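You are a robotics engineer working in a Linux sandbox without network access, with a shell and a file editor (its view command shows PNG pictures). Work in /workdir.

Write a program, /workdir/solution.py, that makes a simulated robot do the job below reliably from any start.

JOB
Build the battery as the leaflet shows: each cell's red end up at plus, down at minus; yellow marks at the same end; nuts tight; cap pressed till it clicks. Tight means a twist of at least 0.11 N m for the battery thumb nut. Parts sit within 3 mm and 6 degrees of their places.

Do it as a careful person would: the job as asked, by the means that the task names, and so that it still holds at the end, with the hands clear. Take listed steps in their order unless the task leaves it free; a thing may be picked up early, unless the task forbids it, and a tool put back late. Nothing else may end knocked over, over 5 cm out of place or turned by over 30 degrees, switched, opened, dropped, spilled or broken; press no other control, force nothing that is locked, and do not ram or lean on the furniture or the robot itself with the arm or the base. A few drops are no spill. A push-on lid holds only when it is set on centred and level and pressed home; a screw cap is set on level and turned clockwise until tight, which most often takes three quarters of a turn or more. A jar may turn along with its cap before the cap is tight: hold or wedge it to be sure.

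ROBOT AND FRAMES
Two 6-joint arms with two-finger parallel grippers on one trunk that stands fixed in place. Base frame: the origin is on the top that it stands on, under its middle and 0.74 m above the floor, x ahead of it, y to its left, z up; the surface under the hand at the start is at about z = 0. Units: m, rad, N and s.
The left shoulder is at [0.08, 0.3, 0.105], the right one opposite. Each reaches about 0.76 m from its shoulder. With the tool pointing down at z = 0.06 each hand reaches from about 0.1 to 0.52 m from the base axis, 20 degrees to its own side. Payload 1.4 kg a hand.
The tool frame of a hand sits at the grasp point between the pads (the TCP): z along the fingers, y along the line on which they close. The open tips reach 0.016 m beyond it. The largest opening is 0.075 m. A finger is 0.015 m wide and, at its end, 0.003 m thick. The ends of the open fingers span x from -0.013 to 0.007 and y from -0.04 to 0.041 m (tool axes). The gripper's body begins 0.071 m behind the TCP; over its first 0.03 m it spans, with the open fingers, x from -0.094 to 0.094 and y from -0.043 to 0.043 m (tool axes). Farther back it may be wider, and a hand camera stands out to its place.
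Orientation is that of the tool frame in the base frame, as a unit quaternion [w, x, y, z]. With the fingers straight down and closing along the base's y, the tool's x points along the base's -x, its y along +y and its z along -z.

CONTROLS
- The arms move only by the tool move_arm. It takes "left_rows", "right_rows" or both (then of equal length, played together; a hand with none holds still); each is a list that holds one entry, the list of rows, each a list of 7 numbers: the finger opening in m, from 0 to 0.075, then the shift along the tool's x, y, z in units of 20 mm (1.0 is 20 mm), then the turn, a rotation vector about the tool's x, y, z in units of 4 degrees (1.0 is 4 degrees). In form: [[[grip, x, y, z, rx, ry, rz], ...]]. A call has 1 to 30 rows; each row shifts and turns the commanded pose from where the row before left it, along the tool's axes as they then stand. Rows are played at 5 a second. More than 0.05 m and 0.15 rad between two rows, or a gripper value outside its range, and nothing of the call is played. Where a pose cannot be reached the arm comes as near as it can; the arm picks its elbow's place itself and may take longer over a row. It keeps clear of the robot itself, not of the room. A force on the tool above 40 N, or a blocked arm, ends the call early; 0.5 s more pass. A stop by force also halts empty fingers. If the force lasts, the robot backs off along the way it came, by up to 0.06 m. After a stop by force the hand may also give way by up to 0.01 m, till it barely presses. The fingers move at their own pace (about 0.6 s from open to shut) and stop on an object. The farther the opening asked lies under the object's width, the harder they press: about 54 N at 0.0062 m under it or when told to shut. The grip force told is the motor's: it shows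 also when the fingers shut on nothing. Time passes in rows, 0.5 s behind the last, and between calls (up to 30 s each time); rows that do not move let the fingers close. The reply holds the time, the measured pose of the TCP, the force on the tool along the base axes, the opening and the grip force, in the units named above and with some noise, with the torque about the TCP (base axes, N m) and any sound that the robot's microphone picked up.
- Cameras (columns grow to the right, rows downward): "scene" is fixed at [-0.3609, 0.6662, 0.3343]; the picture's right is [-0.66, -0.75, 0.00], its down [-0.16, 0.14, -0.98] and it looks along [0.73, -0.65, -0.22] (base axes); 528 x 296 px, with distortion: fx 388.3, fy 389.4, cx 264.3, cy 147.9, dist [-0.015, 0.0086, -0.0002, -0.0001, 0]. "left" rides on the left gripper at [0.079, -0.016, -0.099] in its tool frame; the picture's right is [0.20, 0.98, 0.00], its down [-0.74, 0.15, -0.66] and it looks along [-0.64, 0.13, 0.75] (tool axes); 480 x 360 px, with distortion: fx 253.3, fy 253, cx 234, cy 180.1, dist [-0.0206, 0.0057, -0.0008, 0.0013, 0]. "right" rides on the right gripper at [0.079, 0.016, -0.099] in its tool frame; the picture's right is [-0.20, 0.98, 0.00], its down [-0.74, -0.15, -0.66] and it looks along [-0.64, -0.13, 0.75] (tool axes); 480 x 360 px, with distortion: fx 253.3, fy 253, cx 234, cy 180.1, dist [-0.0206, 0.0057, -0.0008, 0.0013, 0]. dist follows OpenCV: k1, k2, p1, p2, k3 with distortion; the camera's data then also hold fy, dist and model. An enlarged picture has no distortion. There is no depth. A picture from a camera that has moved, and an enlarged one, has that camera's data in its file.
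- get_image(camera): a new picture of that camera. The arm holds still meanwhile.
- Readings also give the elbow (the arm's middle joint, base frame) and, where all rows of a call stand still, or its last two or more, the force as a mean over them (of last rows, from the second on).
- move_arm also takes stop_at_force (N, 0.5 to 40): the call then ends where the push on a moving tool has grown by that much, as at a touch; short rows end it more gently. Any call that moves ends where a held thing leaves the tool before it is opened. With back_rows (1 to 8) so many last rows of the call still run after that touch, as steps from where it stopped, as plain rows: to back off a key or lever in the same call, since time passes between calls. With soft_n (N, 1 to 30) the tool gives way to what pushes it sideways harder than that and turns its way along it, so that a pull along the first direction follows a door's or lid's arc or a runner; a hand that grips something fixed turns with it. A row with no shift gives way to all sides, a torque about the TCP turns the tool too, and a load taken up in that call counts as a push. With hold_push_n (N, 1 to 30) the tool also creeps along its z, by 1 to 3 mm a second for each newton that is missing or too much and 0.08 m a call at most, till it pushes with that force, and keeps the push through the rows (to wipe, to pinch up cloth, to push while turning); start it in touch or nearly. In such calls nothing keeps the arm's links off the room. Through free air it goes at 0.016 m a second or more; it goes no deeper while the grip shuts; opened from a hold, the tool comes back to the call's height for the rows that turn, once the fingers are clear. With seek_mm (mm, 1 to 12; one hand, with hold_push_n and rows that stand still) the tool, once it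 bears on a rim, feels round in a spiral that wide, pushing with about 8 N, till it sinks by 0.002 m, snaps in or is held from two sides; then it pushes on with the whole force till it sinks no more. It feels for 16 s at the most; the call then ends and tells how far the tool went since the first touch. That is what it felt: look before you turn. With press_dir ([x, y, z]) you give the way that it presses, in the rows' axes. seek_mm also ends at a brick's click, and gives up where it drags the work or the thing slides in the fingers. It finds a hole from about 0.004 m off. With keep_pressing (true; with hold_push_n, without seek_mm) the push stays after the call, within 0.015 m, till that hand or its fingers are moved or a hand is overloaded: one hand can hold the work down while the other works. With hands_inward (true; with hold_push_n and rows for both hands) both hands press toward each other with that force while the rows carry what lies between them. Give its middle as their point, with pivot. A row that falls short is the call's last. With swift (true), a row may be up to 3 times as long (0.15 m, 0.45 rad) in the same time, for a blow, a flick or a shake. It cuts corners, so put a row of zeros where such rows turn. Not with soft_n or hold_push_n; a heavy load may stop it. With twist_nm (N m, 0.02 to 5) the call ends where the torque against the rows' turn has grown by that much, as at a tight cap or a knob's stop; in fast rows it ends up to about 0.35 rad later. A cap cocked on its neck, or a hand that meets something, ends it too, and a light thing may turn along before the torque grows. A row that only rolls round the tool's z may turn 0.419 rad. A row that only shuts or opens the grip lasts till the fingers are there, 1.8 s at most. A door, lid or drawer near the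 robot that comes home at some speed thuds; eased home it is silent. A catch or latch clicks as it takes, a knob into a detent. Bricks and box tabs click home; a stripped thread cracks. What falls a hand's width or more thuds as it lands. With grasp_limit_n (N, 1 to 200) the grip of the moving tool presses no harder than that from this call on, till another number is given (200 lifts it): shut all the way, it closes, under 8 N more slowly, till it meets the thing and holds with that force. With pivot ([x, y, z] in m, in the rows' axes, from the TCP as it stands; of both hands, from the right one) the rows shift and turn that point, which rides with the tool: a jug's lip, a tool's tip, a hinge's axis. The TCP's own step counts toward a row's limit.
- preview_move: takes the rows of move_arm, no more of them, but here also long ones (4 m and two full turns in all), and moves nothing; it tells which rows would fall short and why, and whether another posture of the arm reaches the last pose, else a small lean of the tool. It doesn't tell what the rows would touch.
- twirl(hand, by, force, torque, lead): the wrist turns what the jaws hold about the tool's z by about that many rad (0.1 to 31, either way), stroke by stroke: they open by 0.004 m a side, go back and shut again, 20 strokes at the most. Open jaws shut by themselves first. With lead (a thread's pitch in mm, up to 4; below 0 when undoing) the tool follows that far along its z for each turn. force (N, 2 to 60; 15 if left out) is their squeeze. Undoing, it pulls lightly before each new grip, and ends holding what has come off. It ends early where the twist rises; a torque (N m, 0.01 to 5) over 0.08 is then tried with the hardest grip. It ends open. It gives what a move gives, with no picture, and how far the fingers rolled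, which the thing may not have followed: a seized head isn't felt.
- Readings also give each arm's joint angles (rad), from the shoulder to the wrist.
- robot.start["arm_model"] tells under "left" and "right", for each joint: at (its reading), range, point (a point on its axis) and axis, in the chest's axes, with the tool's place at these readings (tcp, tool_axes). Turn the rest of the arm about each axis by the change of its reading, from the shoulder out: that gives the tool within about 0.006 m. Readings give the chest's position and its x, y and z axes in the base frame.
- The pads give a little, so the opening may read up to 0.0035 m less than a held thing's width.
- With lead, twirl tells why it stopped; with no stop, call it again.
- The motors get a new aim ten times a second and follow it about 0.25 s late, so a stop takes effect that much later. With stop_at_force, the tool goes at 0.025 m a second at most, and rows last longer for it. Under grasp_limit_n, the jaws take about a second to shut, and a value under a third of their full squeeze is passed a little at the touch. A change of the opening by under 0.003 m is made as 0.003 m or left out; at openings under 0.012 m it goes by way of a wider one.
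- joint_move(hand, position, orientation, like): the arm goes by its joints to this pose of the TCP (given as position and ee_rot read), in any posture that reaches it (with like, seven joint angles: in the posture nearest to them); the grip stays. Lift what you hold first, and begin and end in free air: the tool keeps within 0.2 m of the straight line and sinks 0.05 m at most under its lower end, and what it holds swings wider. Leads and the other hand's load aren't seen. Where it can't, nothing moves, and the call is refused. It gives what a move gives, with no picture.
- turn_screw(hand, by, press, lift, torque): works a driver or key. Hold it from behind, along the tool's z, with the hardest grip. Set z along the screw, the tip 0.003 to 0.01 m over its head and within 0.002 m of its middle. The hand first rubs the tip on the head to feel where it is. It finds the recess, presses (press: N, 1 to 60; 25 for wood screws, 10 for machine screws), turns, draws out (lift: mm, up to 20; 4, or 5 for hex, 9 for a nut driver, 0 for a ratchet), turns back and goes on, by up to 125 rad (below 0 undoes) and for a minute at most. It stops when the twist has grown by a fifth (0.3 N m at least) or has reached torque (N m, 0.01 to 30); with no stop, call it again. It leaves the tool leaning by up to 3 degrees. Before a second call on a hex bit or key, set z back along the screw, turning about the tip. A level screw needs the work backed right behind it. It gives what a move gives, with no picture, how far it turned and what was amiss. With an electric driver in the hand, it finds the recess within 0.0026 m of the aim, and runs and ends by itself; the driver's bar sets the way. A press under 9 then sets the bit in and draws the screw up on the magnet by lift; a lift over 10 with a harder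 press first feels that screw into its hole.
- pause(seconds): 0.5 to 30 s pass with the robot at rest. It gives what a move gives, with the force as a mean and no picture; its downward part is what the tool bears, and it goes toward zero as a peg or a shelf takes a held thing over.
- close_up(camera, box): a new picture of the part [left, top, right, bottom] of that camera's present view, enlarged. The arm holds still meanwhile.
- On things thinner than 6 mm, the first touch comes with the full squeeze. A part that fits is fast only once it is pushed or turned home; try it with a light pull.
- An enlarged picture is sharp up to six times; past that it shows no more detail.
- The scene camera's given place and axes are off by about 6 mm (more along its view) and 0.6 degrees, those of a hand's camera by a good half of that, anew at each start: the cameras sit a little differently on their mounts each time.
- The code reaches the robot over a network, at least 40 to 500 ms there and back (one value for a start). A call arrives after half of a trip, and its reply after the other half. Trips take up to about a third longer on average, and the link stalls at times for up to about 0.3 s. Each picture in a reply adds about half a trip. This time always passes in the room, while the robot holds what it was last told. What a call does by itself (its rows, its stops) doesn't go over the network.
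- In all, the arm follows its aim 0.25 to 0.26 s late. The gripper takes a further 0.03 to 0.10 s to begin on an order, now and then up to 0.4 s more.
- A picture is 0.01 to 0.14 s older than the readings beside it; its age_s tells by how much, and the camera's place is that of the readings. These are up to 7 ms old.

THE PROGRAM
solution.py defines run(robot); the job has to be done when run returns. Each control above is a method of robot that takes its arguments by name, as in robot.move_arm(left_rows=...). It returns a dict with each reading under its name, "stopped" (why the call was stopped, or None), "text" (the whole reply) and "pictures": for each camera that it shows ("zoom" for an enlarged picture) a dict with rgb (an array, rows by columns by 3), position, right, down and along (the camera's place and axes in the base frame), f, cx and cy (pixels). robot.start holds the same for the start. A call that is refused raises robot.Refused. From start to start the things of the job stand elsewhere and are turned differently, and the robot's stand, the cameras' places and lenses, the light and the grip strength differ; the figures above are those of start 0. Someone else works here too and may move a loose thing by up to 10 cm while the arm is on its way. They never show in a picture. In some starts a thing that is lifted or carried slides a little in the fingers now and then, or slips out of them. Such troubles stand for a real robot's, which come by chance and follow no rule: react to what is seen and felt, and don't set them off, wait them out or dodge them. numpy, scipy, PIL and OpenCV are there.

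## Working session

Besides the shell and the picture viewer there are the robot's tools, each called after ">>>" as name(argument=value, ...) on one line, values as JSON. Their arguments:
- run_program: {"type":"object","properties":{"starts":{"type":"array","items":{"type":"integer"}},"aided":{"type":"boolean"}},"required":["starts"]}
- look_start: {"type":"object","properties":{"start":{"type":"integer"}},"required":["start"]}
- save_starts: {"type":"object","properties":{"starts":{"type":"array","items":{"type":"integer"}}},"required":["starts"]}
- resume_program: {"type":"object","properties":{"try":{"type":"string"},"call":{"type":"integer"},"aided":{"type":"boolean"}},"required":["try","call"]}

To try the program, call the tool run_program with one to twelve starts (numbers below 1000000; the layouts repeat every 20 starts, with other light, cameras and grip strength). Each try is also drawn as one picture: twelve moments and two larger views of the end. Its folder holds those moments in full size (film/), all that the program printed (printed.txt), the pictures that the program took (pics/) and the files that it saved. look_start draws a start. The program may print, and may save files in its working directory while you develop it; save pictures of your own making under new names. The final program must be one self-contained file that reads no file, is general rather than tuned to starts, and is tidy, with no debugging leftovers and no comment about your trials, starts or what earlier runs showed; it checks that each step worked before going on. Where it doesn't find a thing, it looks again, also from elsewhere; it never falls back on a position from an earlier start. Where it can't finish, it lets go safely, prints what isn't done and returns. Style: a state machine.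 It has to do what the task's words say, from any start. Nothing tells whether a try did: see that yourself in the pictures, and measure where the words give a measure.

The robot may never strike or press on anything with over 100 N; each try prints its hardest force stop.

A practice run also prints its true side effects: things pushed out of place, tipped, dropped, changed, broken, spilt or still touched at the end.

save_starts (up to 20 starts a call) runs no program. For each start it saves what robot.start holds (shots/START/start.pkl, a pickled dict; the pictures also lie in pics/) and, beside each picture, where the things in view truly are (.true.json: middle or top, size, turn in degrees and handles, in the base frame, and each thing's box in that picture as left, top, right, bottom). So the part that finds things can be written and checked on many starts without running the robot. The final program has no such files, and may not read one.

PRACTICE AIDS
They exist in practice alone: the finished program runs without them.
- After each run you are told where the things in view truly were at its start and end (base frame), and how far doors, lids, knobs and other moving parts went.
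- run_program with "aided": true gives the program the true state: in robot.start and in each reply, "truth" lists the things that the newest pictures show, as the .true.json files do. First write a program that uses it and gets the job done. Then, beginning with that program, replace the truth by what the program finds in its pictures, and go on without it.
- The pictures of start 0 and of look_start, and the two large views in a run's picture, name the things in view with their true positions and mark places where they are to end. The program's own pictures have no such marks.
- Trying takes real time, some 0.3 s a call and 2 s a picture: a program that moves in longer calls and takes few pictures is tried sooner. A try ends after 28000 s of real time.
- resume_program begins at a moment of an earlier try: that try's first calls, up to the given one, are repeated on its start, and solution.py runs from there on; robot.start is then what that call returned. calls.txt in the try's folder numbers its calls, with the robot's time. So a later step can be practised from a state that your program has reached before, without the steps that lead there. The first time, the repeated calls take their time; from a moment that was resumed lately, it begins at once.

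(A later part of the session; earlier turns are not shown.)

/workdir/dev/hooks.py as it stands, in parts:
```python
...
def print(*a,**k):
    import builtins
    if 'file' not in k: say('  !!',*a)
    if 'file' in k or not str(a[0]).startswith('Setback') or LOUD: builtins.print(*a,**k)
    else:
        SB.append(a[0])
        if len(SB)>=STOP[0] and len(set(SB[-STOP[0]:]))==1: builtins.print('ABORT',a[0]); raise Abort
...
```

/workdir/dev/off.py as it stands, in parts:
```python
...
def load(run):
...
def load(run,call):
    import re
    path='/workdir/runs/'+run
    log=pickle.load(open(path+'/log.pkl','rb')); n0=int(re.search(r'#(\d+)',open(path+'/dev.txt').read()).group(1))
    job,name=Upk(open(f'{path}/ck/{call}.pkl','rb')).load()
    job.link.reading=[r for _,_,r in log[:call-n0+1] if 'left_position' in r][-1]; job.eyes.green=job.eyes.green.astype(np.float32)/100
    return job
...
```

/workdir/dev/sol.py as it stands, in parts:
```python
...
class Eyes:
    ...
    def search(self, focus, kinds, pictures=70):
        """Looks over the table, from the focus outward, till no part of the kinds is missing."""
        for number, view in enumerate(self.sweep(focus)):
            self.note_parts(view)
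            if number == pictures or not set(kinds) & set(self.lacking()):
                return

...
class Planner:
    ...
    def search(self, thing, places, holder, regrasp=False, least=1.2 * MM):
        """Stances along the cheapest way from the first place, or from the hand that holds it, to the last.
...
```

```bash
cd /workdir && cat dev/hooks.py; cat tmp/x4.py; cat tmp/n2.py
```

```text
# ---- dev only
import pickle, time, os, sys, traceback, functools
np.set_printoptions(precision=4,suppress=True,linewidth=200)
LOGF=open('dev.txt','w'); T0=time.time(); REC=[None]
def say(*a): print(*a,file=LOGF,flush=True)
def r1(v,s=MM,d=1): return np.round(np.asarray(v)/s,d).tolist()
class Rec:
    def __init__(s,robot,n0=0): s.r=robot; s.log=[('start',{},robot.start)]; s.start=robot.start; s.Refused=robot.Refused; s.truth=None; s.n=n0; s.views=[]; REC[0]=s
    def __getattr__(s,n):
        if n.startswith('__'): raise AttributeError(n)
        def f(**k):
            s.n+=1
            try: r=getattr(s.r,n)(**k)
            except s.Refused as e:
                s.log.append((n,k,{'refused':str(e)})); say('  REFUSED',s.n,e); raise
            s.log.append((n,k,r)); s.truth=r.get('truth',s.truth)
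            opts={a:b for a,b in k.items() if not a.endswith('_rows') and a not in('camera','box')}
            extra={a:b for a,b in r.items() if b and not a.startswith(('left','right','chest')) and a not in('t','pictures','truth','text')}
            if 'torque grew' in str(extra): extra={}
            if extra or (opts and list(opts) not in (['stop_at_force'],['twist_nm'])): say('   #%d'%s.n,n,opts,str(extra)[:330])
            return r
        return f
    def save(s): pickle.dump(s.log,open('log.pkl','wb'))
KINDS={k.name:k for k in globals().copy().values() if isinstance(k,Kind)}
class Pk(pickle.Pickler):
    def persistent_id(s,o):
        if isinstance(o,Kind): return ('kind',o.name)
        if isinstance(o,Rec): return ('rec',)
        if isinstance(o,Step): return ('step',STEPS.index(o))
        if isinstance(o,View): return ('none',)
        if isinstance(o,type) and globals().get(o.__name__) is o: return ('class',o.__name__)
class Upk(pickle.Unpickler):
    def persistent_load(s,p): return KINDS[p[1]] if p[0]=='kind' else STEPS[p[1]] if p[0]=='step' else REC[0] if p[0]=='rec' else globals()[p[1]] if p[0]=='class' else None
def dump(o,f):
    with open(f,'wb') as h: Pk(h,protocol=4).dump(o)
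def wrap(cls,name,before=None,after=None):
    f=getattr(cls,name)
    @functools.wraps(f)
    def g(*a,**k):
        if before: before(*a,**k)
        r=f(*a,**k)
        if after: after(r,*a,**k)
        return r
    setattr(cls,name,g)
def print(*a,**k):
    import builtins
    if 'file' not in k: say('  !!',*a)
    if 'file' in k or not str(a[0]).startswith('Setback') or LOUD: builtins.print(*a,**k)
    else:
        SB.append(a[0])
        if len(SB)>=STOP[0] and len(set(SB[-STOP[0]:]))==1: builtins.print('ABORT',a[0]); raise Abort
class Abort(BaseException): pass
LOUD=0; SB=[]; STOP=[5]
def _state(name):
    def before(job):
        rec=REC[0]
        say('%s #%d t%.0f r%.0f'%(name,rec.n,job.link.reading['t'],time.time()-T0),job.step.name if 0<len(job.build)<=len(STEPS) and name in('choose_part',) else '')
        if name not in('survey',):
            os.makedirs('ck',exist_ok=True); rd=job.link.reading; job.link.reading=None; gr=job.eyes.green; job.eyes.green=(gr*100).astype(np.int8); tr=job.__dict__.pop('state',None)
            dump((job,name),'ck/%d.pkl'%rec.n); job.link.reading=rd; job.eyes.green=gr
            if tr: job.state=tr
    wrap(Job,name,before)
FITS=[]
wrap(Fit,'__init__',after=lambda r,f,*a,**k: FITS.append(f) or (len(FITS)>20 and FITS.pop(0)))
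def _refit(r,eyes,view,things,pivot,*sp):
    f=FITS[-1]; say('   #%d refit %s %.2f n%d'%(REC[0].n,things[0].kind.name.split()[-1],r,f.count),r1(f.step[:3]),r1(f.step[3:6],DEG),'wide' if len(FITS)>1 and FITS[-2].things is things else '')
    REC[0].views.append((REC[0].n,things[0].kind.name,view.tool.copy(),view.pose.copy(),view.arm.gap,[(t.kind.name,t.pose.copy(),t in things) for t in eyes.room.things]))
wrap(Eyes,'refit',after=_refit)
wrap(Planner,'plan',after=lambda w,p,t,g,**k: say('   plan',t.kind.name,' '.join('%s%.0f(%.0f,%.0f)'%(x.arm.side[0],180-lean(x.tool)/DEG,*x.place.pose[:2,3]*100) for x in w)))
wrap(Eyes,'search',after=lambda r,e,*a,**k: say('   stock',' '.join('%s(%.0f,%.0f,%.0f)%.2f'%(t.kind.name.split()[-1],*t.middle/MM,getattr(t,"merit",0)) for t in e.room.things),'lacking',[k.name for k in e.lacking()]))
RESUME=None
def run(robot):
    for n in [n for n,f in vars(Job).items() if n in STATES]: _state(n)
    rec=Rec(robot,RESUME[1] if RESUME else 0)
    try:
        if RESUME:
            import io,base64,zlib
            job,name=Upk(io.BytesIO(zlib.decompress(base64.b64decode(RESUME[2])))).load(); job.link.reading=robot.start; job.eyes.wide_views=[]; job.__dict__.setdefault('put_off',[]); job.eyes.green=job.eyes.green.astype(np.float32)/100
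            job.run(getattr(job,RESUME[0] or name))
        else: job=Job(rec); job.run()
    except Abort: pass
    except Exception: say(traceback.format_exc()); print('CRASH')
    finally: __import__('builtins').print(len(SB),'setbacks'); rec.save(); pickle.dump(rec.views,open('views.pkl','wb')); say('end #%d r%.0f'%(rec.n,time.time()-T0))
STATES='prise survey place_cradle calibrate take_stock choose_part take carry insert recover tighten press check finish give_up release start_thread run_down gauge'.split()
def _sink(r,arm,*a,**k): say('   sink left',r1(r),'F',arm.link.reading[arm.side+'_contact_force'][2])
wrap(Arm,'sink',after=_sink)
def _fr0(arm,*a):
    SP[:]=[arm,arm.pose,[]]
def _fr1(r,arm,*a):
    say('   spiral',r,len(SP[2])-1,SP[2][:-1] if SPV else SP[2][-2]); SP[0]=None
SP=[None]*3; SPV=0
wrap(Arm,'feel_round',_fr0,_fr1)
wrap(Arm,'move',after=lambda r,arm,*a: SP[0] is arm and SP[2].append(r1(arm.pose[:3,3]-SP[1][:3,3])+[arm.link.reading[arm.side+'_contact_force'][2]]))
wrap(Eyes,'gauge_hold',before=lambda e,arm,d: say('   gauge',r1(d),'F',arm.link.reading[arm.side+'_contact_force'][2]))
def _stroke(r,h,arm,axis,stroke,*a):
    if stroke is not WIND_BACK: say('   ','creep' if stroke is CREEP else 'run',round(r[0],2),'STOP' if r[1] else '')
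wrap(Hands,'turn',after=_stroke)
def _hold(f,eyes,arm):
    say('   #%d hold %s %.2f n%d'%(REC[0].n,arm.held.kind.name.split()[-1],f.support,f.count),r1(f.step[:3]),r1(f.step[3:6],DEG),'' if f.things[0] is arm.held else 'slid')
    view=VIEW[0]; REC[0].views.append((REC[0].n,arm.held.kind.name,view.tool.copy(),view.pose.copy(),arm.gap,[(t.kind.name,t.pose.copy(),t is arm.held) for t in eyes.room.things]))
wrap(Eyes,'measure_hold',after=_hold)
VIEW=[None]
wrap(Eyes,'shoot',after=lambda v,*a,**k: VIEW.__setitem__(0,v))
def probe(job,step,plan):
    stance=job.reach_nut(step); arm=stance.arm; hold=inverse(stance.tool) @ stance.place.pose
    def tool(height): return shifted(NUT.alike(job.nut_of(step).pose, arm.pose @ hold) @ inverse(hold), height * EZ)
    arm.settle(tool(14 * MM), 2.5 * MM); job.hands.turn(arm, job.nut_of(step).middle, Stroke(-1.5), job.build); job.sight_build(arm)
    arm.settle(tool(7 * MM), 2 * MM, 2); arm.settle(tool(0), 0.8 * MM); arm.set_grip(0)
    def tr():
        job.eyes.shoot(arm,apply(job.cradle.pose,CRADLE.corners)); T=REC[0].truth; c=[t for t in T if t['name']=='cell cradle'][0]
        p=arm.pose[:2,3]; n=min([t for t in T if 'nut' in t['name']],key=lambda t:length(np.array(t['centre'][:2])-p))
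        return np.array([c['yaw']-n['yaw'],-c['yaw']])
    t0=tr()
    for push,da,count in plan:
        axis=apply(arm.pose,hold[:3,3]); an=np.linspace(0,da*count,count*4+1); jj=arm.solve(turned_about(axis,an)@arm.pose)[0]; cm=arm.pushing(jj,push)
        if push: arm.shift_push(jj[0],0,push)
        out=[]
        for k in range(count):
            arm.play(arm.rows_through(cm[4*k:4*k+5])); tw=arm.twist; F=arm.link.reading[arm.side+'_contact_force']; d=(tr()-t0+180)%360-180
            out.append('%.0f(%d,%d)'%(tw*100,*d))
        print(step.name[-5:],'push',push,'da',da,' '.join(out),'F',F,file=sys.stdout)
        if push: arm.shift_push(jj[-1],push,0)
        arm.ease()
    job.eyes.follow_build(arm,job.build,axis,0.5)
    job.hands.let_go(arm,NUT_OPENING,0.02)
def xq(job):
    try:
        for step in NUT_STEPS*2: probe(job,step,PLAN)
    except Setback as e: print('FAILED',e,file=sys.stdout)
Job.xp=xq
PLAN=[(28,.07,14)]
"""n2.py RUN: per stroke: angle, stop, true cradle turn, last twist readings"""
import pickle,re,sys,numpy as np
for run in sys.argv[1:]:
    log=pickle.load(open(f'/workdir/runs/{run}/log.pkl','rb')); txt=open(f'/workdir/runs/{run}/dev.txt').read(); n0=int(re.search(r'#(\d+)',txt).group(1))
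    marks=[(m.group(1),int(m.group(2)),m.start()) for m in re.finditer(r'^(\w+) #(\d+)',txt,re.M)]; out=[]
    for (s,a,i),(_,b,j) in zip(marks,marks[1:]):
        if s not in('tighten','run_down'): continue
        Y=[t['yaw'] for n,k,r in log[a-n0:b-n0+3] if n=='close_up' for t in r.get('truth') or [] if 'cradle' in t['name']]
        side='left' if any('left_rows' in k and 'twist_nm' in k for n,k,r in log[a-n0:b-n0]) else 'right'
        tw=[(r[side+'_torque'][2],bool(r['stopped'])) for n,k,r in log[a-n0:b-n0+1] if k.get('twist_nm',5)<1]
        out.append('%s %s dY%.0f %s'%(s[0],' '.join(x.replace(' STOP','S') for x in re.findall(r'(?:creep|run) ([-\d.]+(?: STOP)?)',txt[i:j])[-1:]),(Y[0]-Y[-1]+180)%360-180 if Y else 0,','.join('%.0f%s'%(t*100,'!' if st else '') for t,st in tw[-5:])))
    print(run,' | '.join(out))
```

```bash
cd /workdir && python3 - <<'E'
import pickle
log=pickle.load(open('runs/048_start65/log.pkl','rb'))
for n,k,r in log[::-1]:
    if r.get('truth'):
        for t in r['truth']:
            if 'nut' in t['name'] or 'cover' in t['name'] or 'cradle' in t['name'] or 'cap' in t['name'] or 'holder' in t['name']: print(t)
        break
E
python3 tmp/n1.py 048_start65 | cut -c1-1500; python3 tmp/n2.py 048_start65 048_start22 048_start24 048_start27
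```

```text
{'name': 'cell cradle', 'centre': [0.318, 0.134, 0.048], 'size': [0.124, 0.058, 0.096], 'yaw': -94.0, 'tilt': 0, 'foot_top_z': [0.0, 0.096]}
{'name': 'top holder', 'centre': [0.318, 0.134, 0.074], 'size': [0.124, 0.058, 0.014], 'yaw': -94.0, 'tilt': 0, 'foot_top_z': [0.066, 0.081]}
{'name': 'battery cover', 'centre': [0.318, 0.134, 0.085], 'size': [0.124, 0.058, 0.01], 'yaw': -94.0, 'tilt': 0, 'foot_top_z': [0.08, 0.091]}
{'name': 'battery thumb nut', 'centre': [0.314, 0.082, 0.096], 'size': [0.017, 0.017, 0.012], 'yaw': 92.0, 'tilt': 0, 'foot_top_z': [0.09, 0.102]}
{'name': 'battery thumb nut', 'centre': [0.321, 0.186, 0.096], 'size': [0.017, 0.017, 0.012], 'yaw': -111.0, 'tilt': 0, 'foot_top_z': [0.09, 0.102]}
{'name': 'dust cap', 'centre': [0.317, 0.111, 0.098], 'size': [0.014, 0.022, 0.013], 'yaw': -94.0, 'tilt': 0, 'foot_top_z': [0.091, 0.105]}
nut 1 916:104/0 925:100/232 955:100/458 971:99/685 986:99/909 1003:98/1135 1020:98/1358 1037:97/1583 1052:97/1808 1073:97/2031 1142:97/2030 1294:97/2031 1300:96/2044 1302:96/2059 1304:96/2074 1306:96/2090 1308:96/2106 1330:96/2105 1344:96/2106 1353:96/2122 1355:96/2138 1357:96/2153 1359:96/2167 1361:96/2181 1371:96/2182 1379:96/2181 1387:96/2182 1408:96/2183 1410:96/2187 1435:96/2188 1437:96/2187 1447:96/2188 1455:96/2187 1497:97/2188 1506:96/2188 1558:97/2188 1568:96/2188 1577:96/2189 1579:96/2188 1624:96/2196 1626:96/2210 1628:96/2227 1630:96/2242 1650:96/2249 1652:96/2265 1654:96/2280 1656:96/2296 1666:96/2294 1679:96/2309 1681:96/2324 1683:96/2339 1693:96/2338 1700:96/2337 1704:96/2347 1706:96/2363 1708:96/2378 1726:96/2382 1728:96/2397 1740:96/2396 1750:96/2397t1 1759:96/2396 1768:96/2397 1848:96/2396
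nut 2 1136:103/0 1142:100/240 1172:100/469 1188:99/707 1205:99/949 1222:98/1188 1239:98/1422 1256:97/1657 1272:97/1900 1294:97/2067 1326:97/2087 1328:96/2103 1330:96/2119 1332:96/2135 1334:96/2152 1371:96/2153 1379:96/2167 1381:96/2183 1383:96/2199 1385:96/2215 1387:96/2231 1397:96/2232 1406:96/2231 1410:96/2232 1420:96/2231 1429:96/2246 1431:96/2261 1433:96/2276 1435:96/2292 1437:96/2307 1447:96/2308 1455:96/2320 1457:96/2330 1459:96/2331 1461:96/2333 1463:96/2349 1479:96/2354 1514:96/2361 1516:96/2364 1518:96/2365 1520:96/2379 1522:96/2395 1532:96/2396 1541:96/2397 1558:96/2396 1577:96/2403 1579:96/2405 1583:96/2418 1585:96/2433 1640:96/2432 1666:96/2430 1677:96/2429 1679:96/2430 1693:96/2428 1718:96/2427t1 1726:96/2426 1728:96/2427 1730:97/2427t1 1740:96/2425 1750:96/2426t1 1759:96/2425 1768:96/2426 1779:96/2425
048_start65 r 4.01 dY0 3,6,3,8,8 | r 2.88 dY0 5,6,9,7,7 | t 1.39 dY0 4,5,4,6,3 | t 1.4 dY1 10,5,6,4,12 | t 1.37 dY1 9,11,13,23,32 | t 1.39 dY1 -2,8,17,14,16 | t 0.82S dY9 5,25,36 | t 1.37 dY4 18,18,21,22,21 | t 1.39 dY6 22,23,12,20,6 | t 0.08S dY0 13! | t 0.09S dY-1 -1! | t 1.39 dY3 27,12,20,12,7 | t 0.03S dY1 13! | t 0.11S dY0 4! | t 1.38 dY5 35,19,6,12,12 | t -0.0S dY0 4! | t 1.38 dY2 23,10,13,12,17 | t 1.39 dY1 -10,8,10,13,10 | t 1.38 dY4 10,24,17,15,12 | t 1.39 dY3 18,2,13,18,17 | t 0.83S dY18 13,18,18 | t 0.41S dY0 -1,1! | t 0.55S dY6 30,18
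048_start22 r 2.86 dY0 4,6,3,3,1 | r 2.88 dY1 -5,5,7,4,5 | t 1.4 dY-1 7,3,3,3,1 | t 1.39 dY0 2,6,6,6,6 | t 1.4 dY1 -2,5,2,8,8 | t 1.39 dY0 8,5,7,3,3 | t 1.39 dY3 25,27,32,2,9 | t 1.39 dY1 20,14,10,17,8 | t 1.4 dY4 33,10,8,10,10 | t 1.38 dY1 35,7,14,8,11 | t 0.12S dY1 7! | t 1.39 dY0 9,6,6,15,16 | t 1.11S dY11 9,11,8,15 | t 0.38S dY1 7,13! | t 1.39 dY1 15,16,14,12,8 | t 0.83S dY7 25,1,20 | t 1.39 dY2 0,10,10,14,8 | t 1.11S dY7 14,20,11,12 | t 0.37S dY1 13,6! | t 0.07S dY0 2!
048_start24 r 3.73 dY3 8,8,8,12,9 | r 4.0 dY0 7,7,8,11,7 | t 1.38 dY1 9,10,11,18,29 | t 1.38 dY0 5,-1,0,10,6 | t 1.39 dY2 15,5,11,10,7 | t 1.36 dY2 14,17,15,20,25 | t 1.38 dY1 4,15,14,13,11 | t 1.39 dY5 28,7,10,9,13 | t 1.37 dY1 10,15,15,28,14 | t 0.82S dY9 28,32,8 | t 1.1S dY16 13,23,22,11 | t 0.04S dY0 3! | t 0.53S dY2 27,55
048_start27 r 2.88 dY-1 3,5,-1,6,8 | r 4.01 dY0 10,6,14,10,11 | t 1.39 dY0 5,4,3,1,8 | t 1.38 dY-1 1,2,1,6,3 | t 1.38 dY1 2,4,3,7,10 | t 1.38 dY0 3,13,8,10,15 | t 1.37 dY2 17,18,4,11,9 | t 1.37 dY2 13,18,17,16,21 | t 1.38 dY4 25,0,6,-1,9 | t 1.38 dY1 -2,12,3,8,12 | t 1.37 dY3 3,4,9,10,13 | t 1.38 dY1 20,9,13,11,24 | t 1.38 dY5 26,6,12,17,15 | t 1.37 dY1 -5,16,22,13,17 | t 0.52S dY7 17,31 | t 1.28S dY4 28,11,18,9,0! | t 1.38 dY1 -6,23,8,15,20 | t 1.38 dY3 6,5,9,11,17 | t 0.68S dY1 7,6,4! | t 0.82S dY15 5,19,12 | t 0.81S dY7 11,41,24
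```

```bash
cd /workdir && for r in runs/0[2-4]*_start0; do echo "== $r $(wc -l < $r/calls.txt) $(head -c 300 $r/printed.txt | tr '\n' '|')"; done | cut -c1-380; ls -t tmp/*.py | head -40 | tr '\n' ' '
```

```text
== runs/022_start0 906 Setback: the cell 4 did not go in.|Setback: the link bar 2 did not go in.|Setback: the link bar 2 did not go in.|Setback: the link bar 2 did not go in.|Setback: the cradle is no longer where it was.|Setback: the left arm cannot reach far enough.|Setback: the left arm cannot reach far enough.|Setback
== runs/023_start0 1277 Setback: the link bar 2 does not sit in its place.|Setback: the link bar 2 does not sit in its place.|Setback: the link bar 2 does not sit in its place.|Setback: the link bar 2 does not sit in its place.|Setback: the link bar 2 does not sit in its place.|Setback: the link bar 2 did not go in.|Setbac
== runs/024_start0 1334 ABORT Setback: the cradle was not found again.|9 setbacks|
== runs/025_start0 608 ABORT Setback: the cradle was not found again.|6 setbacks|
== runs/026_start0 1268 0 setbacks|
== runs/027_start0 1353 ABORT Setback: the cradle was not found again.|10 setbacks|
== runs/028_start0 1161 ABORT Setback: the cradle is no longer where it was.|1 setbacks|
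== runs/029_start0 1222 ABORT Setback: the cradle was not found again.|3 setbacks|
== runs/030_start0 1367 ABORT Setback: the dust cap did not go in.|2 setbacks|
== runs/031_start0 1287 0 setbacks|
== runs/032_start0 1293 0 setbacks|
== runs/033_start0 1263 0 setbacks|
== runs/034_start0 1220 0 setbacks|
== runs/035_start0 1402 0 setbacks|
== runs/036_start0 1160 ABORT Setback: the cradle is no longer where it was.|2 setbacks|
== runs/037_start0 1470 ABORT Setback: the cradle was not found again.|4 setbacks|
== runs/038_start0 778 ABORT Setback: the cradle is no longer where it was.|2 setbacks|
== runs/039_start0 998 0 setbacks|
== runs/040_start0 1252 0 setbacks|
== runs/041_start0 1328 0 setbacks|
== runs/042_start0 1365 0 setbacks|
== runs/043_start0 1220 ABORT Setback: the cradle is no longer where it was.|2 setbacks|
== runs/044_start0 1102 CRASH|0 setbacks|
== runs/045_start0 1422 The battery is built.|0 setbacks|
tmp/resume.py tmp/x4.py tmp/n2.py tmp/h1.py tmp/e.py tmp/x3.py tmp/x2.py tmp/x1.py tmp/g2.py tmp/n1.py tmp/t1.py tmp/k1.py tmp/m2.py tmp/m1.py tmp/p2.py tmp/p3.py tmp/e4.py tmp/e3.py tmp/e2.py tmp/e1.py tmp/p1.py tmp/t.py tmp/ed.py tmp/k3.py tmp/k2.py tmp/j2.py tmp/g1.py tmp/j1.py tmp/s1.py tmp/v9.py tmp/v8.py tmp/v7.py tmp/v6.py tmp/v5.py tmp/v4.py tmp/v2.py tmp/v3.py tmp/v1.py tmp/t2.py tmp/c6.py 
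```

```bash
cd /workdir && for r in 031 032 033 034 035 039 040 041 042; do echo "== $r $(grep -c . runs/${r}_start0/dev.txt) $(head -1 runs/${r}_start0/dev.txt | cut -c1-80) / $(tail -1 runs/${r}_start0/dev.txt)"; done; for f in e1 e2 e3 e4; do echo "--- $f"; cat tmp/$f.py | cut -c1-260; done | head -120
```

```text
== 031 22 tighten #1262 t1822 r112  / end #1287 r134
== 032 28 tighten #1262 t1822 r0  / end #1293 r33
== 033 33 tighten #1144 t1644 r0  / end #1263 r135
== 034 29 tighten #1084 t1507 r0  / end #1220 r175
== 035 30 tighten #1262 t1822 r0  / end #1402 r236
== 039 72 choose_part #725 t943 r0 thumb nut 1 / end #998 r357
== 040 110 choose_part #725 t943 r0 thumb nut 1 / end #1252 r609
== 041 80 choose_part #902 t1177 r100 thumb nut 2 / end #1328 r724
== 042 36 tighten #1084 t1507 r0  / end #1365 r362
--- e1
import sys; sys.path.insert(0,'/workdir/tmp')
from ed import *
cut('s4',"    def wiggle(self","    def rise(self",'''    def feel_round(self, reach):
        """Slides a part that bears on a rim round in a widening spiral; gives whether it has found its hole."""
        start, offset = self.pose, np.zeros(3)
        for radius in np.arange(1.5 * MM, reach, SPIRAL_PITCH):
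            turns = np.linspace(0, 1, 21)[1:]
            ring = (radius + SPIRAL_PITCH * turns)[:, None] * spin(2 * math.pi * turns)[:, :3, 0]
            for arc in np.split(ring, 2):
                self.move(self.rows_through(shifted(start, np.r_[[offset], arc])))
                offset, moved = arc[-1], self.pose[:3, 3] - start[:3, 3]
                if moved[2] < -0.9 * MM:
                    self.glide(shifted(self.pose, (moved - offset) * (1, 1, 0)))
                    return True
        self.glide(shifted(self.pose, -offset))
        return False

    def sink(self, depth, force, beyond=0.0, reach=0.0):
        """Sinks by a depth and a little beyond, or till it presses with a force; gives the depth left.

        Where it is held up early, it feels round as far as the reach.
        """
        goal, spare, searches = self.pose[2, 3] - depth, force / STIFFNESS, 3 if reach else 0
        while depth + beyond > 0.5 * MM:
            if spare > 0.8 * MM:
                stride = min(depth + beyond + 0.3 * MM, spare, 0.008)
                self.glide(shifted(self.pose, -stride * EZ), 2.5 * MM)
                spare -= stride
            elif searches and depth > 1.1 * MM:
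                searches = searches - 1 if self.feel_round(reach) else 0
            else:
                break
            spare += depth - (self.pose[2, 3] - goal)
            depth = self.pose[2, 3] - goal
        return depth

''')
sub('s4',"STIFFNESS = 1100\n","STIFFNESS = 1100\nSPIRAL_PITCH = 0.8 * MM\n")
sub('s5',"""        solid = [thing for thing in known if thing.kind not in (KIT_TRAY, CELL_TRAY)]
""","""        solid = [thing for thing in known if thing.kind is not (CELL_TRAY if kind is CELL else KIT_TRAY)]
""")
sub('s5',"""        return self.refit(view, build, frame(cradle.middle), spread((2, 2, 1.2), (0.4, 0.4, 2)),
                          spread((8, 8, 1.5), (0.5, 0.5, 8))) > 0.5
""","""        height, tilt = (0.15, 0.1) if view.arm.held and view.arm.held.kind in (HOLDER, COVER) else (0.8, 0.4)
        return self.refit(view, build, frame(cradle.middle), spread((2, 2, height), (tilt, tilt, 2)),
                          spread((8, 8, height), (tilt, tilt, 8))) > 0.5
""")
sub('s5',"""    def track_build(""","""    def gauge_hold(self, arm, drop):
        \"\"\"Moves a held thing along the line of sight to where a touch has shown it to be, lower by a drop.\"\"\"
        sight = arm.held.middle - apply(arm.pose, arm.camera[:3, 3])
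        arm.hold = arm.first_hold = inverse(arm.pose) @ shifted(arm.held.pose, -sight * drop / sight[2])
        arm.note_reading()

    def track_build(""")
cut('s8',"class Step:","NUT_STEPS =",'''class Step:
    """A part and its place on the cradle; heights are those of the part's underside.

    The part comes by way of a spot aside of its place to the height where it enters.  A small part
    is first rested on a ledge there.  The fingers have room down to the release height.
    """

    def __init__(self, name, kind, at, seat, entry, aside, ledge=0, release=None, upturned=False):
        self.name, self.kind, self.aside, self.ledge = name, kind, np.r_[aside, 0] * MM, ledge * MM
        self.seat, self.entry, self.release = seat * MM, entry * MM, (release or seat) * MM
        self.base = frame(np.r_[at, 0] * MM)
        if upturned:
            self.base = self.base @ frame(kind.high[2] * EZ, math.pi * EX)

    def place(self, cradle, height):
        return cradle.pose @ frame(height * EZ) @ self.base


STEPS = [
    *[Step(f'cell {number + 1}', CELL, (x, y), 4, CRADLE_TOP, (0, 1.6 * y), release=17.5, upturned=not is_plus((x, y)))
      for number, (x, y) in enumerate(POCKETS)],
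    Step('top holder', HOLDER, (0, 0), 67, ROD_TOP, (0, 45)),
    *[Step(f'link bar {number + 1}', BAR, (-12.5, y), 77, 81, (0, 0.75 * y), ledge=81, release=78.5)
      for number, y in enumerate((12.5, -12.5))],
    Step('terminal block', BLOCK, (22, 0), 77, 81, (13, 0), ledge=81),
    Step('cover', COVER, (0, 0), 81, 99, (0, 45)),
    *[Step(f'thumb nut {number + 1}', NUT, (x, 0), 91, ROD_TOP, (aside, 0), ledge=91)
      for number, (x, aside) in enumerate(((ROD_X, -55), (-ROD_X, 25)))],
    Step('dust cap', CAP, (22, 0), 91, 99, (-25, 0), ledge=91)]
''')
cut('s8',"        return self.insert\n","    def start_thread",'''        self.hands.check_hold(self.holder)
        self.sight_build(self.holder)
        return self.gauge if self.step.ledge else self.insert

    def gauge(self):
        """Rests a small part on the build, since a picture alone leaves its distance in doubt."""
        arm, step, aside = self.holder, self.step, self.aside(self.step)
        arm.settle(shifted(self.tool_at(step.ledge + 10 * MM), aside), 2 * MM, 2)
        arm.glide(shifted(self.tool_at(step.ledge + 4 * MM), aside))
        arm.sink(self.height() - step.ledge, 4, beyond=6 * MM)
        self.sight_build(arm)
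        self.eyes.measure_hold(arm)
        self.eyes.gauge_hold(arm, self.height() - step.ledge)
        arm.ease()
        arm.settle(shifted(self.tool_at(step.entry + 9 * MM), aside), 3 * MM, 2)
        return self.insert

    def insert(self):
        """Lines the part up with its place and feels it in."""
        arm, step = self.holder, self.step
        arm.settle(self.tool_at(step.entry + 9 * MM), 1.5 * MM)
        if step.kind is NUT:
            self.hands.stroke(arm, self.part.middle, -LONGEST_STROKE, self.build)
        arm.steer_down(self.tool_at(step.entry + 4 * MM))
        if step.kind not in (HOLDER, COVER):
            self.sight_build(arm)
        arm.steer_down(self.tool_at(step.entry + 0.5 * MM) @ frame(DITHER[self.misses % len(DITHER)]), 1.2 * MM)
        depth, beyond = {CELL: (step.release, 0), NUT: (THREAD_START, 2 * MM)}.get(step.kind, (step.seat, 3 * MM))
        if arm.sink(self.height() - depth, 4, beyond, SEARCH_REACH) > 2 * MM:
            self.miss()
        return {NUT: self.start_thread, CAP: self.press}.get(step.kind, self.release)

''')
sub('s8',"        arm.sink(self.height() - THREAD_START, 3, 2 * MM)\n","")
sub('s8',"NUT_OPENING = 0.029\n","NUT_OPENING = 0.029\nSEARCH_REACH = 5.5 * MM\n")
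```

```bash
cd /workdir && grep -l twirl runs/*/calls.txt; for r in $(grep -l twirl runs/*/dev.txt); do echo == $r; grep twirl $r | cut -c1-420 | head -8; done | head -70
```

```text
runs/018_start5/calls.txt
== runs/018_start5/dev.txt
   #727 twirl {'hand': 'left', 'by': 6.28, 'force': 15, 'torque': 0.15, 'lead': 0.7} {'fingers rolled': 3.7, 'strokes': 4}
   #730 twirl {'hand': 'left', 'by': 6.28, 'force': 15, 'torque': 0.15, 'lead': 0.7} {'fingers rolled': 0.052, 'strokes': 3}
   #733 twirl {'hand': 'left', 'by': 6.28, 'force': 15, 'torque': 0.15, 'lead': 0.7} {'stopped': 'the jaws are shut, and hold nothing'}
   #736 twirl {'hand': 'left', 'by': 6.28, 'force': 15, 'torque': 0.15, 'lead': 0.7} {'fingers rolled': 0.052, 'strokes': 3}
```

```bash
cd /workdir && python3 - <<'E'
import pickle
log=pickle.load(open('runs/018_start5/log.pkl','rb'))
for n,k,r in log:
    if n=='twirl': print(k, r.get('text','')[:900]); print()
E
for r in 026 028 029 030 031 032 033 034 035 036 037 039 040 041 042 045; do echo "== $r"; python3 tmp/n1.py ${r}_start0 2>/dev/null | awk '{printf "%s %s %s ... %s %s %s\n",$1,$2,$3,$(NF-2),$(NF-1),$NF}'; done
```

```text
{'hand': 'left', 'by': 6.28, 'force': 15, 'torque': 0.15, 'lead': 0.7} t: 1117.1
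left_position: [0.3468, 0.084, 0.1085]
left_ee_rot: [0.014, 0.987, 0.16, 0.023]
left_contact_force: [-0.7, 0.9, 1.1]
left_mean force: [-0.24, 1.08, 0.74]
left_torque: [-0.03, -0.02, 0.05]
left_finger_gap: 0.075
left_grip_force: 0.1
left_joint angles: [0.763, 0.199, 0.0, 1.679, 1.213, 1.59, -2.058]
left_elbow: [0.1121, 0.2499, 0.3639]
right_position: [0.2122, -0.3001, 0.2201]
right_ee_rot: [0.172, -0.002, 0.985, 0.002]
right_contact_force: [0.4, 0.9, 0.3]
right_mean force: [0.15, 0.08, 0.2]
right_torque: [-0.01, 0.0, 0.01]
right_finger_gap: 0.0291
right_grip_force: 0.1
right_joint angles: [-0.005, -0.503, 0.0, 1.796, 1.503, 1.566, -0.009]
right_elbow: [-0.047, -0.2991, 0.336]
chest position: [0.0001, 0.0, 0.105]
chest axes: [[1.0, 0.0, 0.0], [0.0, 1.0, 0.0], [0.0, 0.0, 1.0]]
fingers rolled: 3.7
strokes: 4

{'hand': 'left', 'by': 6.28, 'force': 15, 'torque': 0.15, 'lead': 0.7} t: 1189.0
left_position: [0.3474, 0.0872, 0.1073]
left_ee_rot: [0.003, 0.986, 0.164, 0.022]
left_contact_force: [0.9, -1.0, 2.7]
left_mean force: [1.13, -0.33, 2.02]
left_torque: [0.11, 0.07, 0.02]
left_finger_gap: 0.0748
left_grip_force: 0.0
left_joint angles: [0.761, 0.211, 0.0, 1.67, 1.229, 1.6, -2.051]
left_elbow: [0.1142, 0.248, 0.363]
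right_position: [0.2118, -0.3001, 0.22]
right_ee_rot: [0.172, -0.002, 0.985, 0.002]
right_contact_force: [-0.4, 0.4, 0.7]
right_mean force: [0.09, 0.12, 0.06]
right_torque: [0.04, -0.03, 0.01]
right_finger_gap: 0.0291
right_grip_force: 0.0
right_joint angles: [-0.005, -0.504, 0.0, 1.798, 1.503, 1.564, -0.009]
right_elbow: [-0.0482, -0.299, 0.336]
chest position: [0.0001, 0.0, 0.105]
chest axes: [[1.0, 0.0, 0.0], [0.0, 1.0, 0.0], [0.0, 0.0, 1.0]]
fingers rolled: 0.052
strokes: 3

{'hand': 'left', 'by': 6.28, 'force': 15, 'torque': 0.15, 'lead': 0.7} t: 1198.5
left_position: [0.3481, 0.0871, 0.1079]
left_ee_rot: [0.0, 0.986, 0.161, 0.028]
left_contact_force: [-1.2, 1.1, 0.9]
left_mean force: [-0.21, 1.03, 1.23]
left_torque: [-0.02, -0.07, 0.08]
left_finger_gap: 0.0189
left_grip_force: 9.8
left_joint angles: [0.766, 0.211, 0.0, 1.672, 1.225, 1.616, -2.053]
left_elbow: [0.1142, 0.248, 0.363]
right_position: [0.2118, -0.3001, 0.22]
right_ee_rot: [0.172, -0.003, 0.985, 0.002]
right_contact_force: [0.5, 0.0, 0.5]
right_mean force: [0.16, 0.04, 0.06]
right_torque: [-0.02, -0.01, 0.02]
right_finger_gap: 0.0291
right_grip_force: 0.1
right_joint angles: [-0.005, -0.504, 0.0, 1.798, 1.503, 1.564, -0.009]
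right_elbow: [-0.0482, -0.299, 0.336]
chest position: [0.0001, 0.0, 0.105]
chest axes: [[1.0, 0.0, 0.0], [0.0, 1.0, 0.0], [0.0, 0.0, 1.0]]
fingers rolled: 0.0
strokes: 0
stopped: the jaws are shut, and hold nothing

{'hand': 'left', 'by': 6.28, 'force': 15, 'torque': 0.15, 'lead': 0.7} t: 1265.5
left_position: [0.3471, 0.0848, 0.1068]
left_ee_rot: [-0.003, 0.987, 0.16, 0.019]
left_contact_force: [0.4, -0.6, 0.8]
left_mean force: [0.79, -0.49, 0.94]
left_torque: [0.04, -0.04, -0.02]
left_finger_gap: 0.075
left_grip_force: 0.0
left_joint angles: [0.768, 0.229, 0.0, 1.649, 1.246, 1.604, -2.053]
left_elbow: [0.1171, 0.245, 0.3621]
right_position: [0.2115, -0.3003, 0.2201]
right_ee_rot: [0.172, -0.003, 0.985, 0.002]
right_contact_force: [-0.2, 0.4, -0.1]
right_mean force: [0.26, 0.18, -0.06]
right_torque: [0.0, -0.02, -0.01]
right_finger_gap: 0.0291
right_grip_force: 0.1
right_joint angles: [-0.005, -0.504, 0.0, 1.798, 1.503, 1.564, -0.009]
right_elbow: [-0.0482, -0.299, 0.336]
chest position: [0.0001, 0.0, 0.105]
chest axes: [[1.0, 0.0, 0.0], [0.0, 1.0, 0.0], [0.0, 0.0, 1.0]]
fingers rolled: 0.052
strokes: 3

== 026
nut 1 1092:98/0 ... 1245:97/340 1254:97/397 1263:97/455
nut 2 1092:98/0 ... 1218:96/927t1 1236:96/923 1254:96/924
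== 028
nut 1 1092:98/0 ... 1152:99/1t1 1155:100/1t2 1161:98/0t1
nut 2 1092:98/0 ... 1146:96/914t1 1149:96/920t1 1152:96/921t1
== 029
nut 1 1088:98/0 ... 1160:97/236t1 1172:97/475t1 1174:97/474t1
nut 2 1088:98/0 ... 1160:96/917t1 1172:96/913t1 1174:96/912t1
== 030
nut 1 1149:98/0t1 ... 1277:97/599t1 1331:97/592t1 1338:97/591
nut 2 1149:96/0t1 ... 1245:96/-6t1 1277:96/-7t1 1301:96/-8t1
== 031
nut 1 1267:97/0 ... 1267:97/0 1281:97/1 1284:97/4
nut 2 1267:96/0 ... 1281:96/-1 1284:96/0 1287:96/-1
== 032
nut 1 1267:97/0 ... 1287:97/16 1290:97/22t1 1293:97/25t2
nut 2 1267:96/0 ... 1284:96/-1 1290:97/-1t1 1293:97/-2t2
== 033
nut 1 1149:98/0t1 ... 1254:96/694 1257:96/724 1260:96/728
nut 2 1149:96/0t1 ... 1248:96/-3t1 1254:96/-4 1263:97/-4t1
== 034
nut 1 1089:98/0 ... 1195:98/0t1 1208:98/1t1 1213:98/0t1
nut 2 1089:98/0 ... 1208:96/953t1 1210:96/957t1 1213:96/956t1
== 035
nut 1 1267:97/0 ... 1348:96/122 1355:96/127 1362:96/126
nut 2 1267:96/0 ... 1369:96/-3 1390:96/-4 1393:96/-3
== 036
nut 1 1090:98/0 ... 1121:98/1 1132:98/0t1 1160:98/1t1
nut 2 1090:98/0 ... 1132:96/948t1 1141:96/989t1 1160:96/1040t1
== 037
nut 1 1090:98/0 ... 1350:96/707t1 1451:100/703t16 1453:99/704t13
nut 2 1090:98/0 ... 1322:96/969 1451:100/967t16 1453:99/967t13
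== 039
nut 1 782:106/0 ... 967:96/2162 980:96/2164 995:96/2163
nut 2  ... nut 2  nut 2
== 040
nut 1 780:107/0 ... 1181:97/1887 1197:96/2122 1206:96/2158
nut 2 849:106/0 ... 1112:96/2158 1163:96/2157 1206:96/2158
== 041
nut 1 908:100/0 ... 1286:97/1618t1 1296:97/1759t1 1325:97/1791t1
nut 2 1052:104/0 ... 1267:96/2392t1 1286:96/2391t1 1296:96/2390t1
== 042
nut 1 1090:98/0 ... 1126:96/673 1283:96/717 1321:96/749
nut 2 1090:98/0 ... 1205:96/740 1242:96/814 1362:96/856
== 045
nut 1 1092:98/0 ... 1359:96/781 1367:97/781 1370:96/781
nut 2 1092:98/0 ... 1365:96/831 1367:96/841 1370:96/842
```

```bash
cd /workdir && python3 - <<'E'
import pickle,glob,re,collections
for f in sorted(glob.glob('runs/0[345]*/log.pkl')):
    try: log=pickle.load(open(f,'rb'))
    except Exception as e: print(f,e); continue
    c=[(i,r['heard']) for i,(n,k,r) in enumerate(log) if r.get('heard')]
    if c: print(f.split('/')[1],c)
E
```

```text
037_start0 [(326, 'snap'), (366, 'pop')]
045_start0 [(330, 'snap')]
047_start1 [(1566, 'snap')]
047_start10 [(531, 'thud'), (1727, 'snap')]
047_start16 [(1609, 'snap')]
048_start22 [(343, 'thud'), (1845, 'snap')]
048_start24 [(1604, 'snap')]
048_start27 [(2003, 'snap')]
048_start65 [(1843, 'snap')]
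```

```bash
cd /workdir && python3 tmp/n1.py 039_start0 | cut -c1-900; python3 tmp/n1.py 040_start0 | cut -c1-900;  python3 tmp/n1.py 041_start0 | cut -c1-900; for r in 047_start1 047_start10 047_start16 048_start22 048_start24 048_start27; do echo == $r; python3 tmp/n1.py $r | awk '{s=$1" "$2; for(i=3;i<=NF;i++){split($i,a,/[:\/]/); if(a[2]!=p||i==NF||i<5){s=s" "$i}; p=a[2]}; print s}'; done
```

```text
nut 1 782:106/0 794:100/250 821:100/478 837:99/713 854:99/953 871:98/1197 888:98/1423 907:97/1655 924:97/1894 940:96/2142 953:96/2164 967:96/2162 980:96/2164 995:96/2163
nut 2 
nut 1 780:107/0 790:100/233 792:101/233 797:100/233 1035:100/232 1054:100/233 1077:100/474 1094:99/716 1112:99/944 1129:98/1179 1145:98/1421 1163:97/1661 1181:97/1887 1197:96/2122 1206:96/2158
nut 2 849:106/0 857:100/237 859:101/238 864:100/238 886:100/487 904:99/724 922:99/966 937:98/1207 952:98/1443 970:97/1684 989:97/1927 1006:96/2152 1014:97/2157 1019:96/2157 1112:96/2158 1163:96/2157 1206:96/2158
nut 1 908:100/0 923:100/227 940:99/460 958:99/701 976:98/946 996:98/1172 1120:98/1171 1137:98/1172 1154:98/1171 1171:98/1172 1267:97/1387t1 1286:97/1618t1 1296:97/1759t1 1325:97/1791t1
nut 2 1052:104/0 1059:100/248 1087:100/476 1103:99/714 1120:99/959 1137:98/1195 1154:98/1422 1171:97/1659 1186:97/1902 1201:96/2140 1213:96/2362t1 1218:96/2363t1 1243:96/2393t1 1267:96/2392t1 1286:96/2391t1 1296:96/2390t1
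== 047_start1
nut 1 876:103/0 883:100/235 935:99/696 968:98/1146 1006:97/1594 1044:96/2041 1109:97/2041t1 1114:96/2041 1132:97/2041 1138:96/2041 1398:96/2243
nut 2 1097:106/0 1107:100/230 1109:101/231t1 1114:100/230 1155:99/698 1189:98/1169 1223:97/1620 1295:96/2090 1497:96/2336
== 047_start10
nut 1 910:105/0 920:100/240 922:101/240 927:100/240 988:99/535 1071:98/1094 1155:97/1589 1225:96/2037 1732:96/2500t1
nut 2 1317:105/0t1 1325:100/216t1 1327:101/216t2 1332:100/215t1 1374:99/665t1 1408:98/1114t1 1459:97/1790t1 1637:96/2110 1646:97/2113t1 1662:97/2114t1
== 047_start16
nut 1 899:105/0 917:100/245 963:99/696 995:98/1149 1030:97/1627 1307:96/2038 1516:96/2251
nut 2 1139:105/0 1148:100/240 1195:99/693 1230:98/1143 1280:97/1820 1391:96/2118 1533:96/2332
== 048_start22
nut 1 982:104/0 989:100/228 1035:99/683 1069:98/1133 1102:97/1581 1367:96/2029 1773:96/2329
nut 2 1195:105/0 1203:100/239 1248:99/691 1281:98/1140 1332:97/1815 1442:96/2100 1827:96/2446
== 048_start24
nut 1 862:105/0 870:100/232 872:101/233 877:100/233 920:99/692 953:98/1177 985:97/1637 1023:96/2091 1093:97/2091t1 1098:96/2091 1478:96/2433t1
nut 2 1081:106/0 1091:100/234 1093:101/236t1 1098:100/236 1138:99/700 1171:98/1148 1223:97/1824 1283:96/2104 1295:97/2120 1327:96/2141 1461:97/2270t1 1472:96/2270 1478:97/2272t1 1488:96/2272 1586:96/2268
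== 048_start27
nut 1 1031:106/0 1039:100/231 1041:101/231 1046:100/231 1086:99/680 1120:98/1129 1154:97/1580 1472:96/2016 1902:96/2417
nut 2 1287:105/0 1298:100/245 1345:99/696 1383:98/1147 1437:97/1820 1498:96/2101 1511:97/2117 1543:96/2141 1937:96/2489
```

```bash
cd /workdir && python3 - <<'E'
import pickle,re,numpy as np
for run,lo,hi in (('039_start0',924,998),('040_start0',989,1020),('040_start0',1181,1252),('041_start0',1186,1245)):
    p='runs/'+run; log=pickle.load(open(p+'/log.pkl','rb')); n0=int(re.search(r'#(\d+)',open(p+'/dev.txt').read()).group(1))
    print('==',run); out=[]
    for i,(n,k,r) in enumerate(log):
        if not lo<=n0+i<=hi: continue
        if n=='move_arm' and 'twist_nm' in k and k['twist_nm']<1:
            s='left' if 'left_rows' in k else 'right'
            out.append('%d:T%.2f F%.0f%s'%(n0+i,r[s+'_torque'][2],r[s+'_contact_force'][2],'!' if r['stopped'] else ''))
        if n=='close_up':
            T=r.get('truth') or []
            c=[t for t in T if t['name']=='cell cradle']; ns=[t for t in T if 'nut' in t['name'] and t['centre'][2]>.09]; cv=[t for t in T if 'cover' in t['name'] and t['centre'][2]>.08]
            if c: out.append('[c%d %s %s]'%(c[0]['yaw'],[int((c[0]['yaw']-t['yaw'])%360) for t in ns],[t['foot_top_z'] for t in cv] or ''))
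    print(' '.join(out))
E
```

```text
== 039_start0
[c-65 [119] ] [c-65 [119] ] 932:T0.11 F16 933:T0.12 F15 934:T0.00 F17 935:T0.08 F19 936:T0.09 F18 937:T0.13 F19 [c-65 [7] ] [c-65 [7] ] 952:T-0.02 F1! [c-65 [29] ] [c-65 [29] ] [c-65 [29] ] 966:T-0.15 F3! [c-61 [27] ] [c-61 [27] ] [c-61 [27] ] 979:T-0.14 F5! [c-58 [29] ] [c-58 [29] ] [c-58 [29] ] 994:T-0.15 F5! [c-56 [28] ] [c-56 [28] ]
== 040_start0
[c-64 [242, 132] ] 995:T0.10 F18 996:T0.08 F19 997:T0.11 F18 998:T-0.04 F17 999:T0.08 F20 1000:T0.15 F17 [c-64 [242, 357] ] 1013:T-0.07 F1! [c-63 [242, 2] ] [c-63 [242, 2] ]
== 040_start0
[c-68 [96, 2] ] 1187:T0.08 F16 1188:T0.07 F17 1189:T0.07 F16 1190:T0.07 F19 1191:T0.12 F20 1192:T0.11 F17 [c-68 [331, 2] ] 1205:T-0.08 F2! [c-67 [7, 3] ] [c-67 [7, 3] ] 1218:T0.05 F21 1219:T-0.04 F20 1220:T-0.01 F20 1221:T0.06 F19 1222:T0.11 F19 1223:T0.36 F19 1224:T0.39 F18 1225:T0.55 F18 [c-71 [7, 3] ] [c-71 [7, 3] ] 1238:T0.17 F21 1239:T0.16 F19 1240:T0.11 F20 1241:T0.05 F19 1242:T-0.04 F19 1243:T0.09 F19 1244:T0.22 F18 1245:T0.30 F19 1246:T0.42 F18 [c-74 [7, 3] ]
== 041_start0
[c-64 [233, 75] [[0.081, 0.091]]] 1191:T0.01 F18 1192:T0.04 F19 1193:T0.03 F18 1194:T0.11 F19 1195:T0.08 F17 1196:T0.07 F19 [c-64 [233, 313] [[0.081, 0.091]]] 1207:T0.09 F16 1208:T0.11 F18 1209:T0.11 F17 1210:T0.15 F16 1211:T0.15 F18 1212:T0.27 F18 [c-65 [233, 175] [[0.08, 0.092]]] [c-65 [233, 176] [[0.08, 0.092]]] 1223:T0.07 F20 1224:T0.03 F19 1225:T-0.03 F21 1226:T0.13 F20 1227:T0.15 F20 1228:T0.33 F19 1229:T0.39 F21 1230:T0.28 F19 1231:T0.28 F20 1232:T0.27 F19 1233:T0.33 F18 1234:T0.33 F18 1235:T0.34 F21 1236:T0.37 F20 1237:T0.35 F19 1238:T0.35 F21 1239:T0.36 F18 1240:T0.36 F21 [c-66 [233, 206] [[0.08, 0.092]]]
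```

```bash
cd /workdir && cat runs/055_start65/printed.txt; cat runs/056_start1/printed.txt; sed -n 1,3p runs/039_start0/dev.txt; ls runs/040_start0/ck | sort -n | tr '\n' ' '; grep -n "^[a-z]" runs/040_start0/dev.txt | tr '\n' '|' | cut -c1-1500
```

```text
nut 1 push 0 da 0.04 9(0,3) 14(0,7) 7(0,11) 14(-1,16) 15(0,20) 6(0,25) F [-3.0, 1.1, -0.4]
nut 1 push 30 da 0.04 18(0,26) 41(-1,27) 30(0,29) 15(0,32) 35(0,34) 27(0,35) 20(0,38) 20(0,41) 26(0,43) 32(0,44) F [-2.4, 2.5, 22.6]
nut 1 push 0 da -0.04 6(0,45) -2(0,43) -5(-1,43) -2(-1,42) -10(-1,40) -12(-1,38) -12(-1,36) -12(-1,34) F [4.3, -3.0, -0.6]
nut 1 push 25 da -0.04 -25(-3,34) -20(-5,34) -17(-8,34) -9(-10,34) -12(-13,34) -17(-15,34) -8(-17,34) -17(-19,34) -13(-22,34) -9(-24,34) F [2.7, -4.0, 20.7]
nut 2 push 0 da 0.04 18(0,1) 16(0,1) 19(0,1) 18(0,1) 10(0,1) 7(0,1) F [-1.9, 0.5, -0.5]
nut 2 push 30 da 0.04 4(0,1) 15(0,1) 25(0,1) 28(0,1) 32(0,2) 38(1,2) 37(1,4) 39(2,5) 42(2,7) 55(2,9) F [-4.0, 0.5, 23.8]
nut 2 push 0 da -0.04 5(2,9) -9(2,9) -15(2,9) -25(2,9) -12(1,7) -19(2,4) -7(1,3) -9(1,1) F [-1.9, 0.7, -1.3]
nut 2 push 25 da -0.04 -24(1,0) -32(1,0) -30(0,0) -44(-1,-1) -42(-1,-2) -42(-2,-3) -41(-2,-4) -33(-3,-5) -35(-3,-6) -40(-5,-6) F [-0.3, -0.4, 22.7]
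0 setbacks
nut 1 push 28 da 0.07 -8(0,0) -4(0,0) 15(0,0) 38(1,0) 49(0,1) 49(1,1) 46(2,1) 32(2,2) 9(5,2) -8(10,2) 4(14,2) 8(18,2) 1(22,2) 6(26,2) F [-0.1, 0.8, 23.8]
nut 2 push 28 da 0.07 25(0,1) 20(0,1) 15(0,1) 13(0,1) 1(0,1) -9(0,1) 5(0,1) 21(0,1) 40(2,1) 55(3,2) 46(6,2) 56(9,3) 51(12,3) 43(15,3) F [0.7, -0.3, 23.1]
nut 1 push 28 da 0.07 39(1,0) 45(2,0) 42(1,1) 38(2,1) 33(2,1) 21(3,1) 14(3,1) 7(2,2) 5(4,2) 3(7,2) 16(11,2) 12(15,2) 10(18,2) 21(22,2) F [1.6, 0.2, 22.2]
nut 2 push 28 da 0.07 -3(0,0) 16(0,0) 44(1,0) 52(2,1) 40(3,3) 46(3,6) 36(4,9) 53(5,11) 45(6,12) 43(8,12) 35(8,13) 29(8,13) 24(9,13) 19(9,13) F [0.0, -0.1, 23.1]
0 setbacks
choose_part #725 t943 r0 thumb nut 1
   stock [('cradle', 309.3, 119.7, 47.3, 0.77), ('tray', 297.6, -128.7, 5.4, 0.0), ('tray', 271.9, 362.7, 10.0, 0.0), ('holder', 309.4, 119.4, 73.3, 0.85), ('cover', 355.1, -79.3, 8.6, 0.81), ('block', 319.3, 99.6, 87.1, 0.85), ('nut', 373.5, -225.2, 10.1, 0.95), ('cell', 331.7, 103.0, 38.1, 0.92), ('cell', 286.9, 136.5, 38.6, 0.83), ('cell', 298.1, 114.2, 38.3, 0.82), ('cell', 309.3, 147.7, 38.6, 0.86), ('cap', 208.4, -59.8, 9.2, 1.0), ('cell', 309.3, 91.8, 38.1, 0.81), ('bar', 315.0, 136.1, 81.5, 0.81), ('bar', 292.7, 124.9, 81.5, 0.73), ('cell', 320.5, 125.4, 38.4, 0.68), ('nut', 374.0, -178.1, 10.0, 0.95)] lacking []
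take #731 t949 r5 
725.pkl 731.pkl 742.pkl 757.pkl 769.pkl 774.pkl 786.pkl 793.pkl 796.pkl 798.pkl 811.pkl 826.pkl 837.pkl 842.pkl 853.pkl 860.pkl 863.pkl 865.pkl 1:choose_part #725 t943 r0 thumb nut 1|3:take #731 t949 r6 |7:carry #742 t969 r21 |11:take #757 t991 r37 |15:carry #769 t1010 r48 |19:insert #774 t1019 r56 |22:start_thread #786 t1030 r68 |26:release #793 t1043 r85 |27:check #796 t1046 r87 |30:choose_part #798 t1046 r88 thumb nut 2|31:take #798 t1046 r88 |35:carry #811 t1068 r102 |39:take #826 t1091 r118 |43:carry #837 t1110 r128 |47:insert #842 t1118 r133 |50:start_thread #853 t1128 r141 |54:release #860 t1141 r155 |55:check #863 t1145 r156 |58:choose_part #865 t1145 r157 dust cap|59:tighten #865 t1145 r157 |110:end #1252 r609|
```

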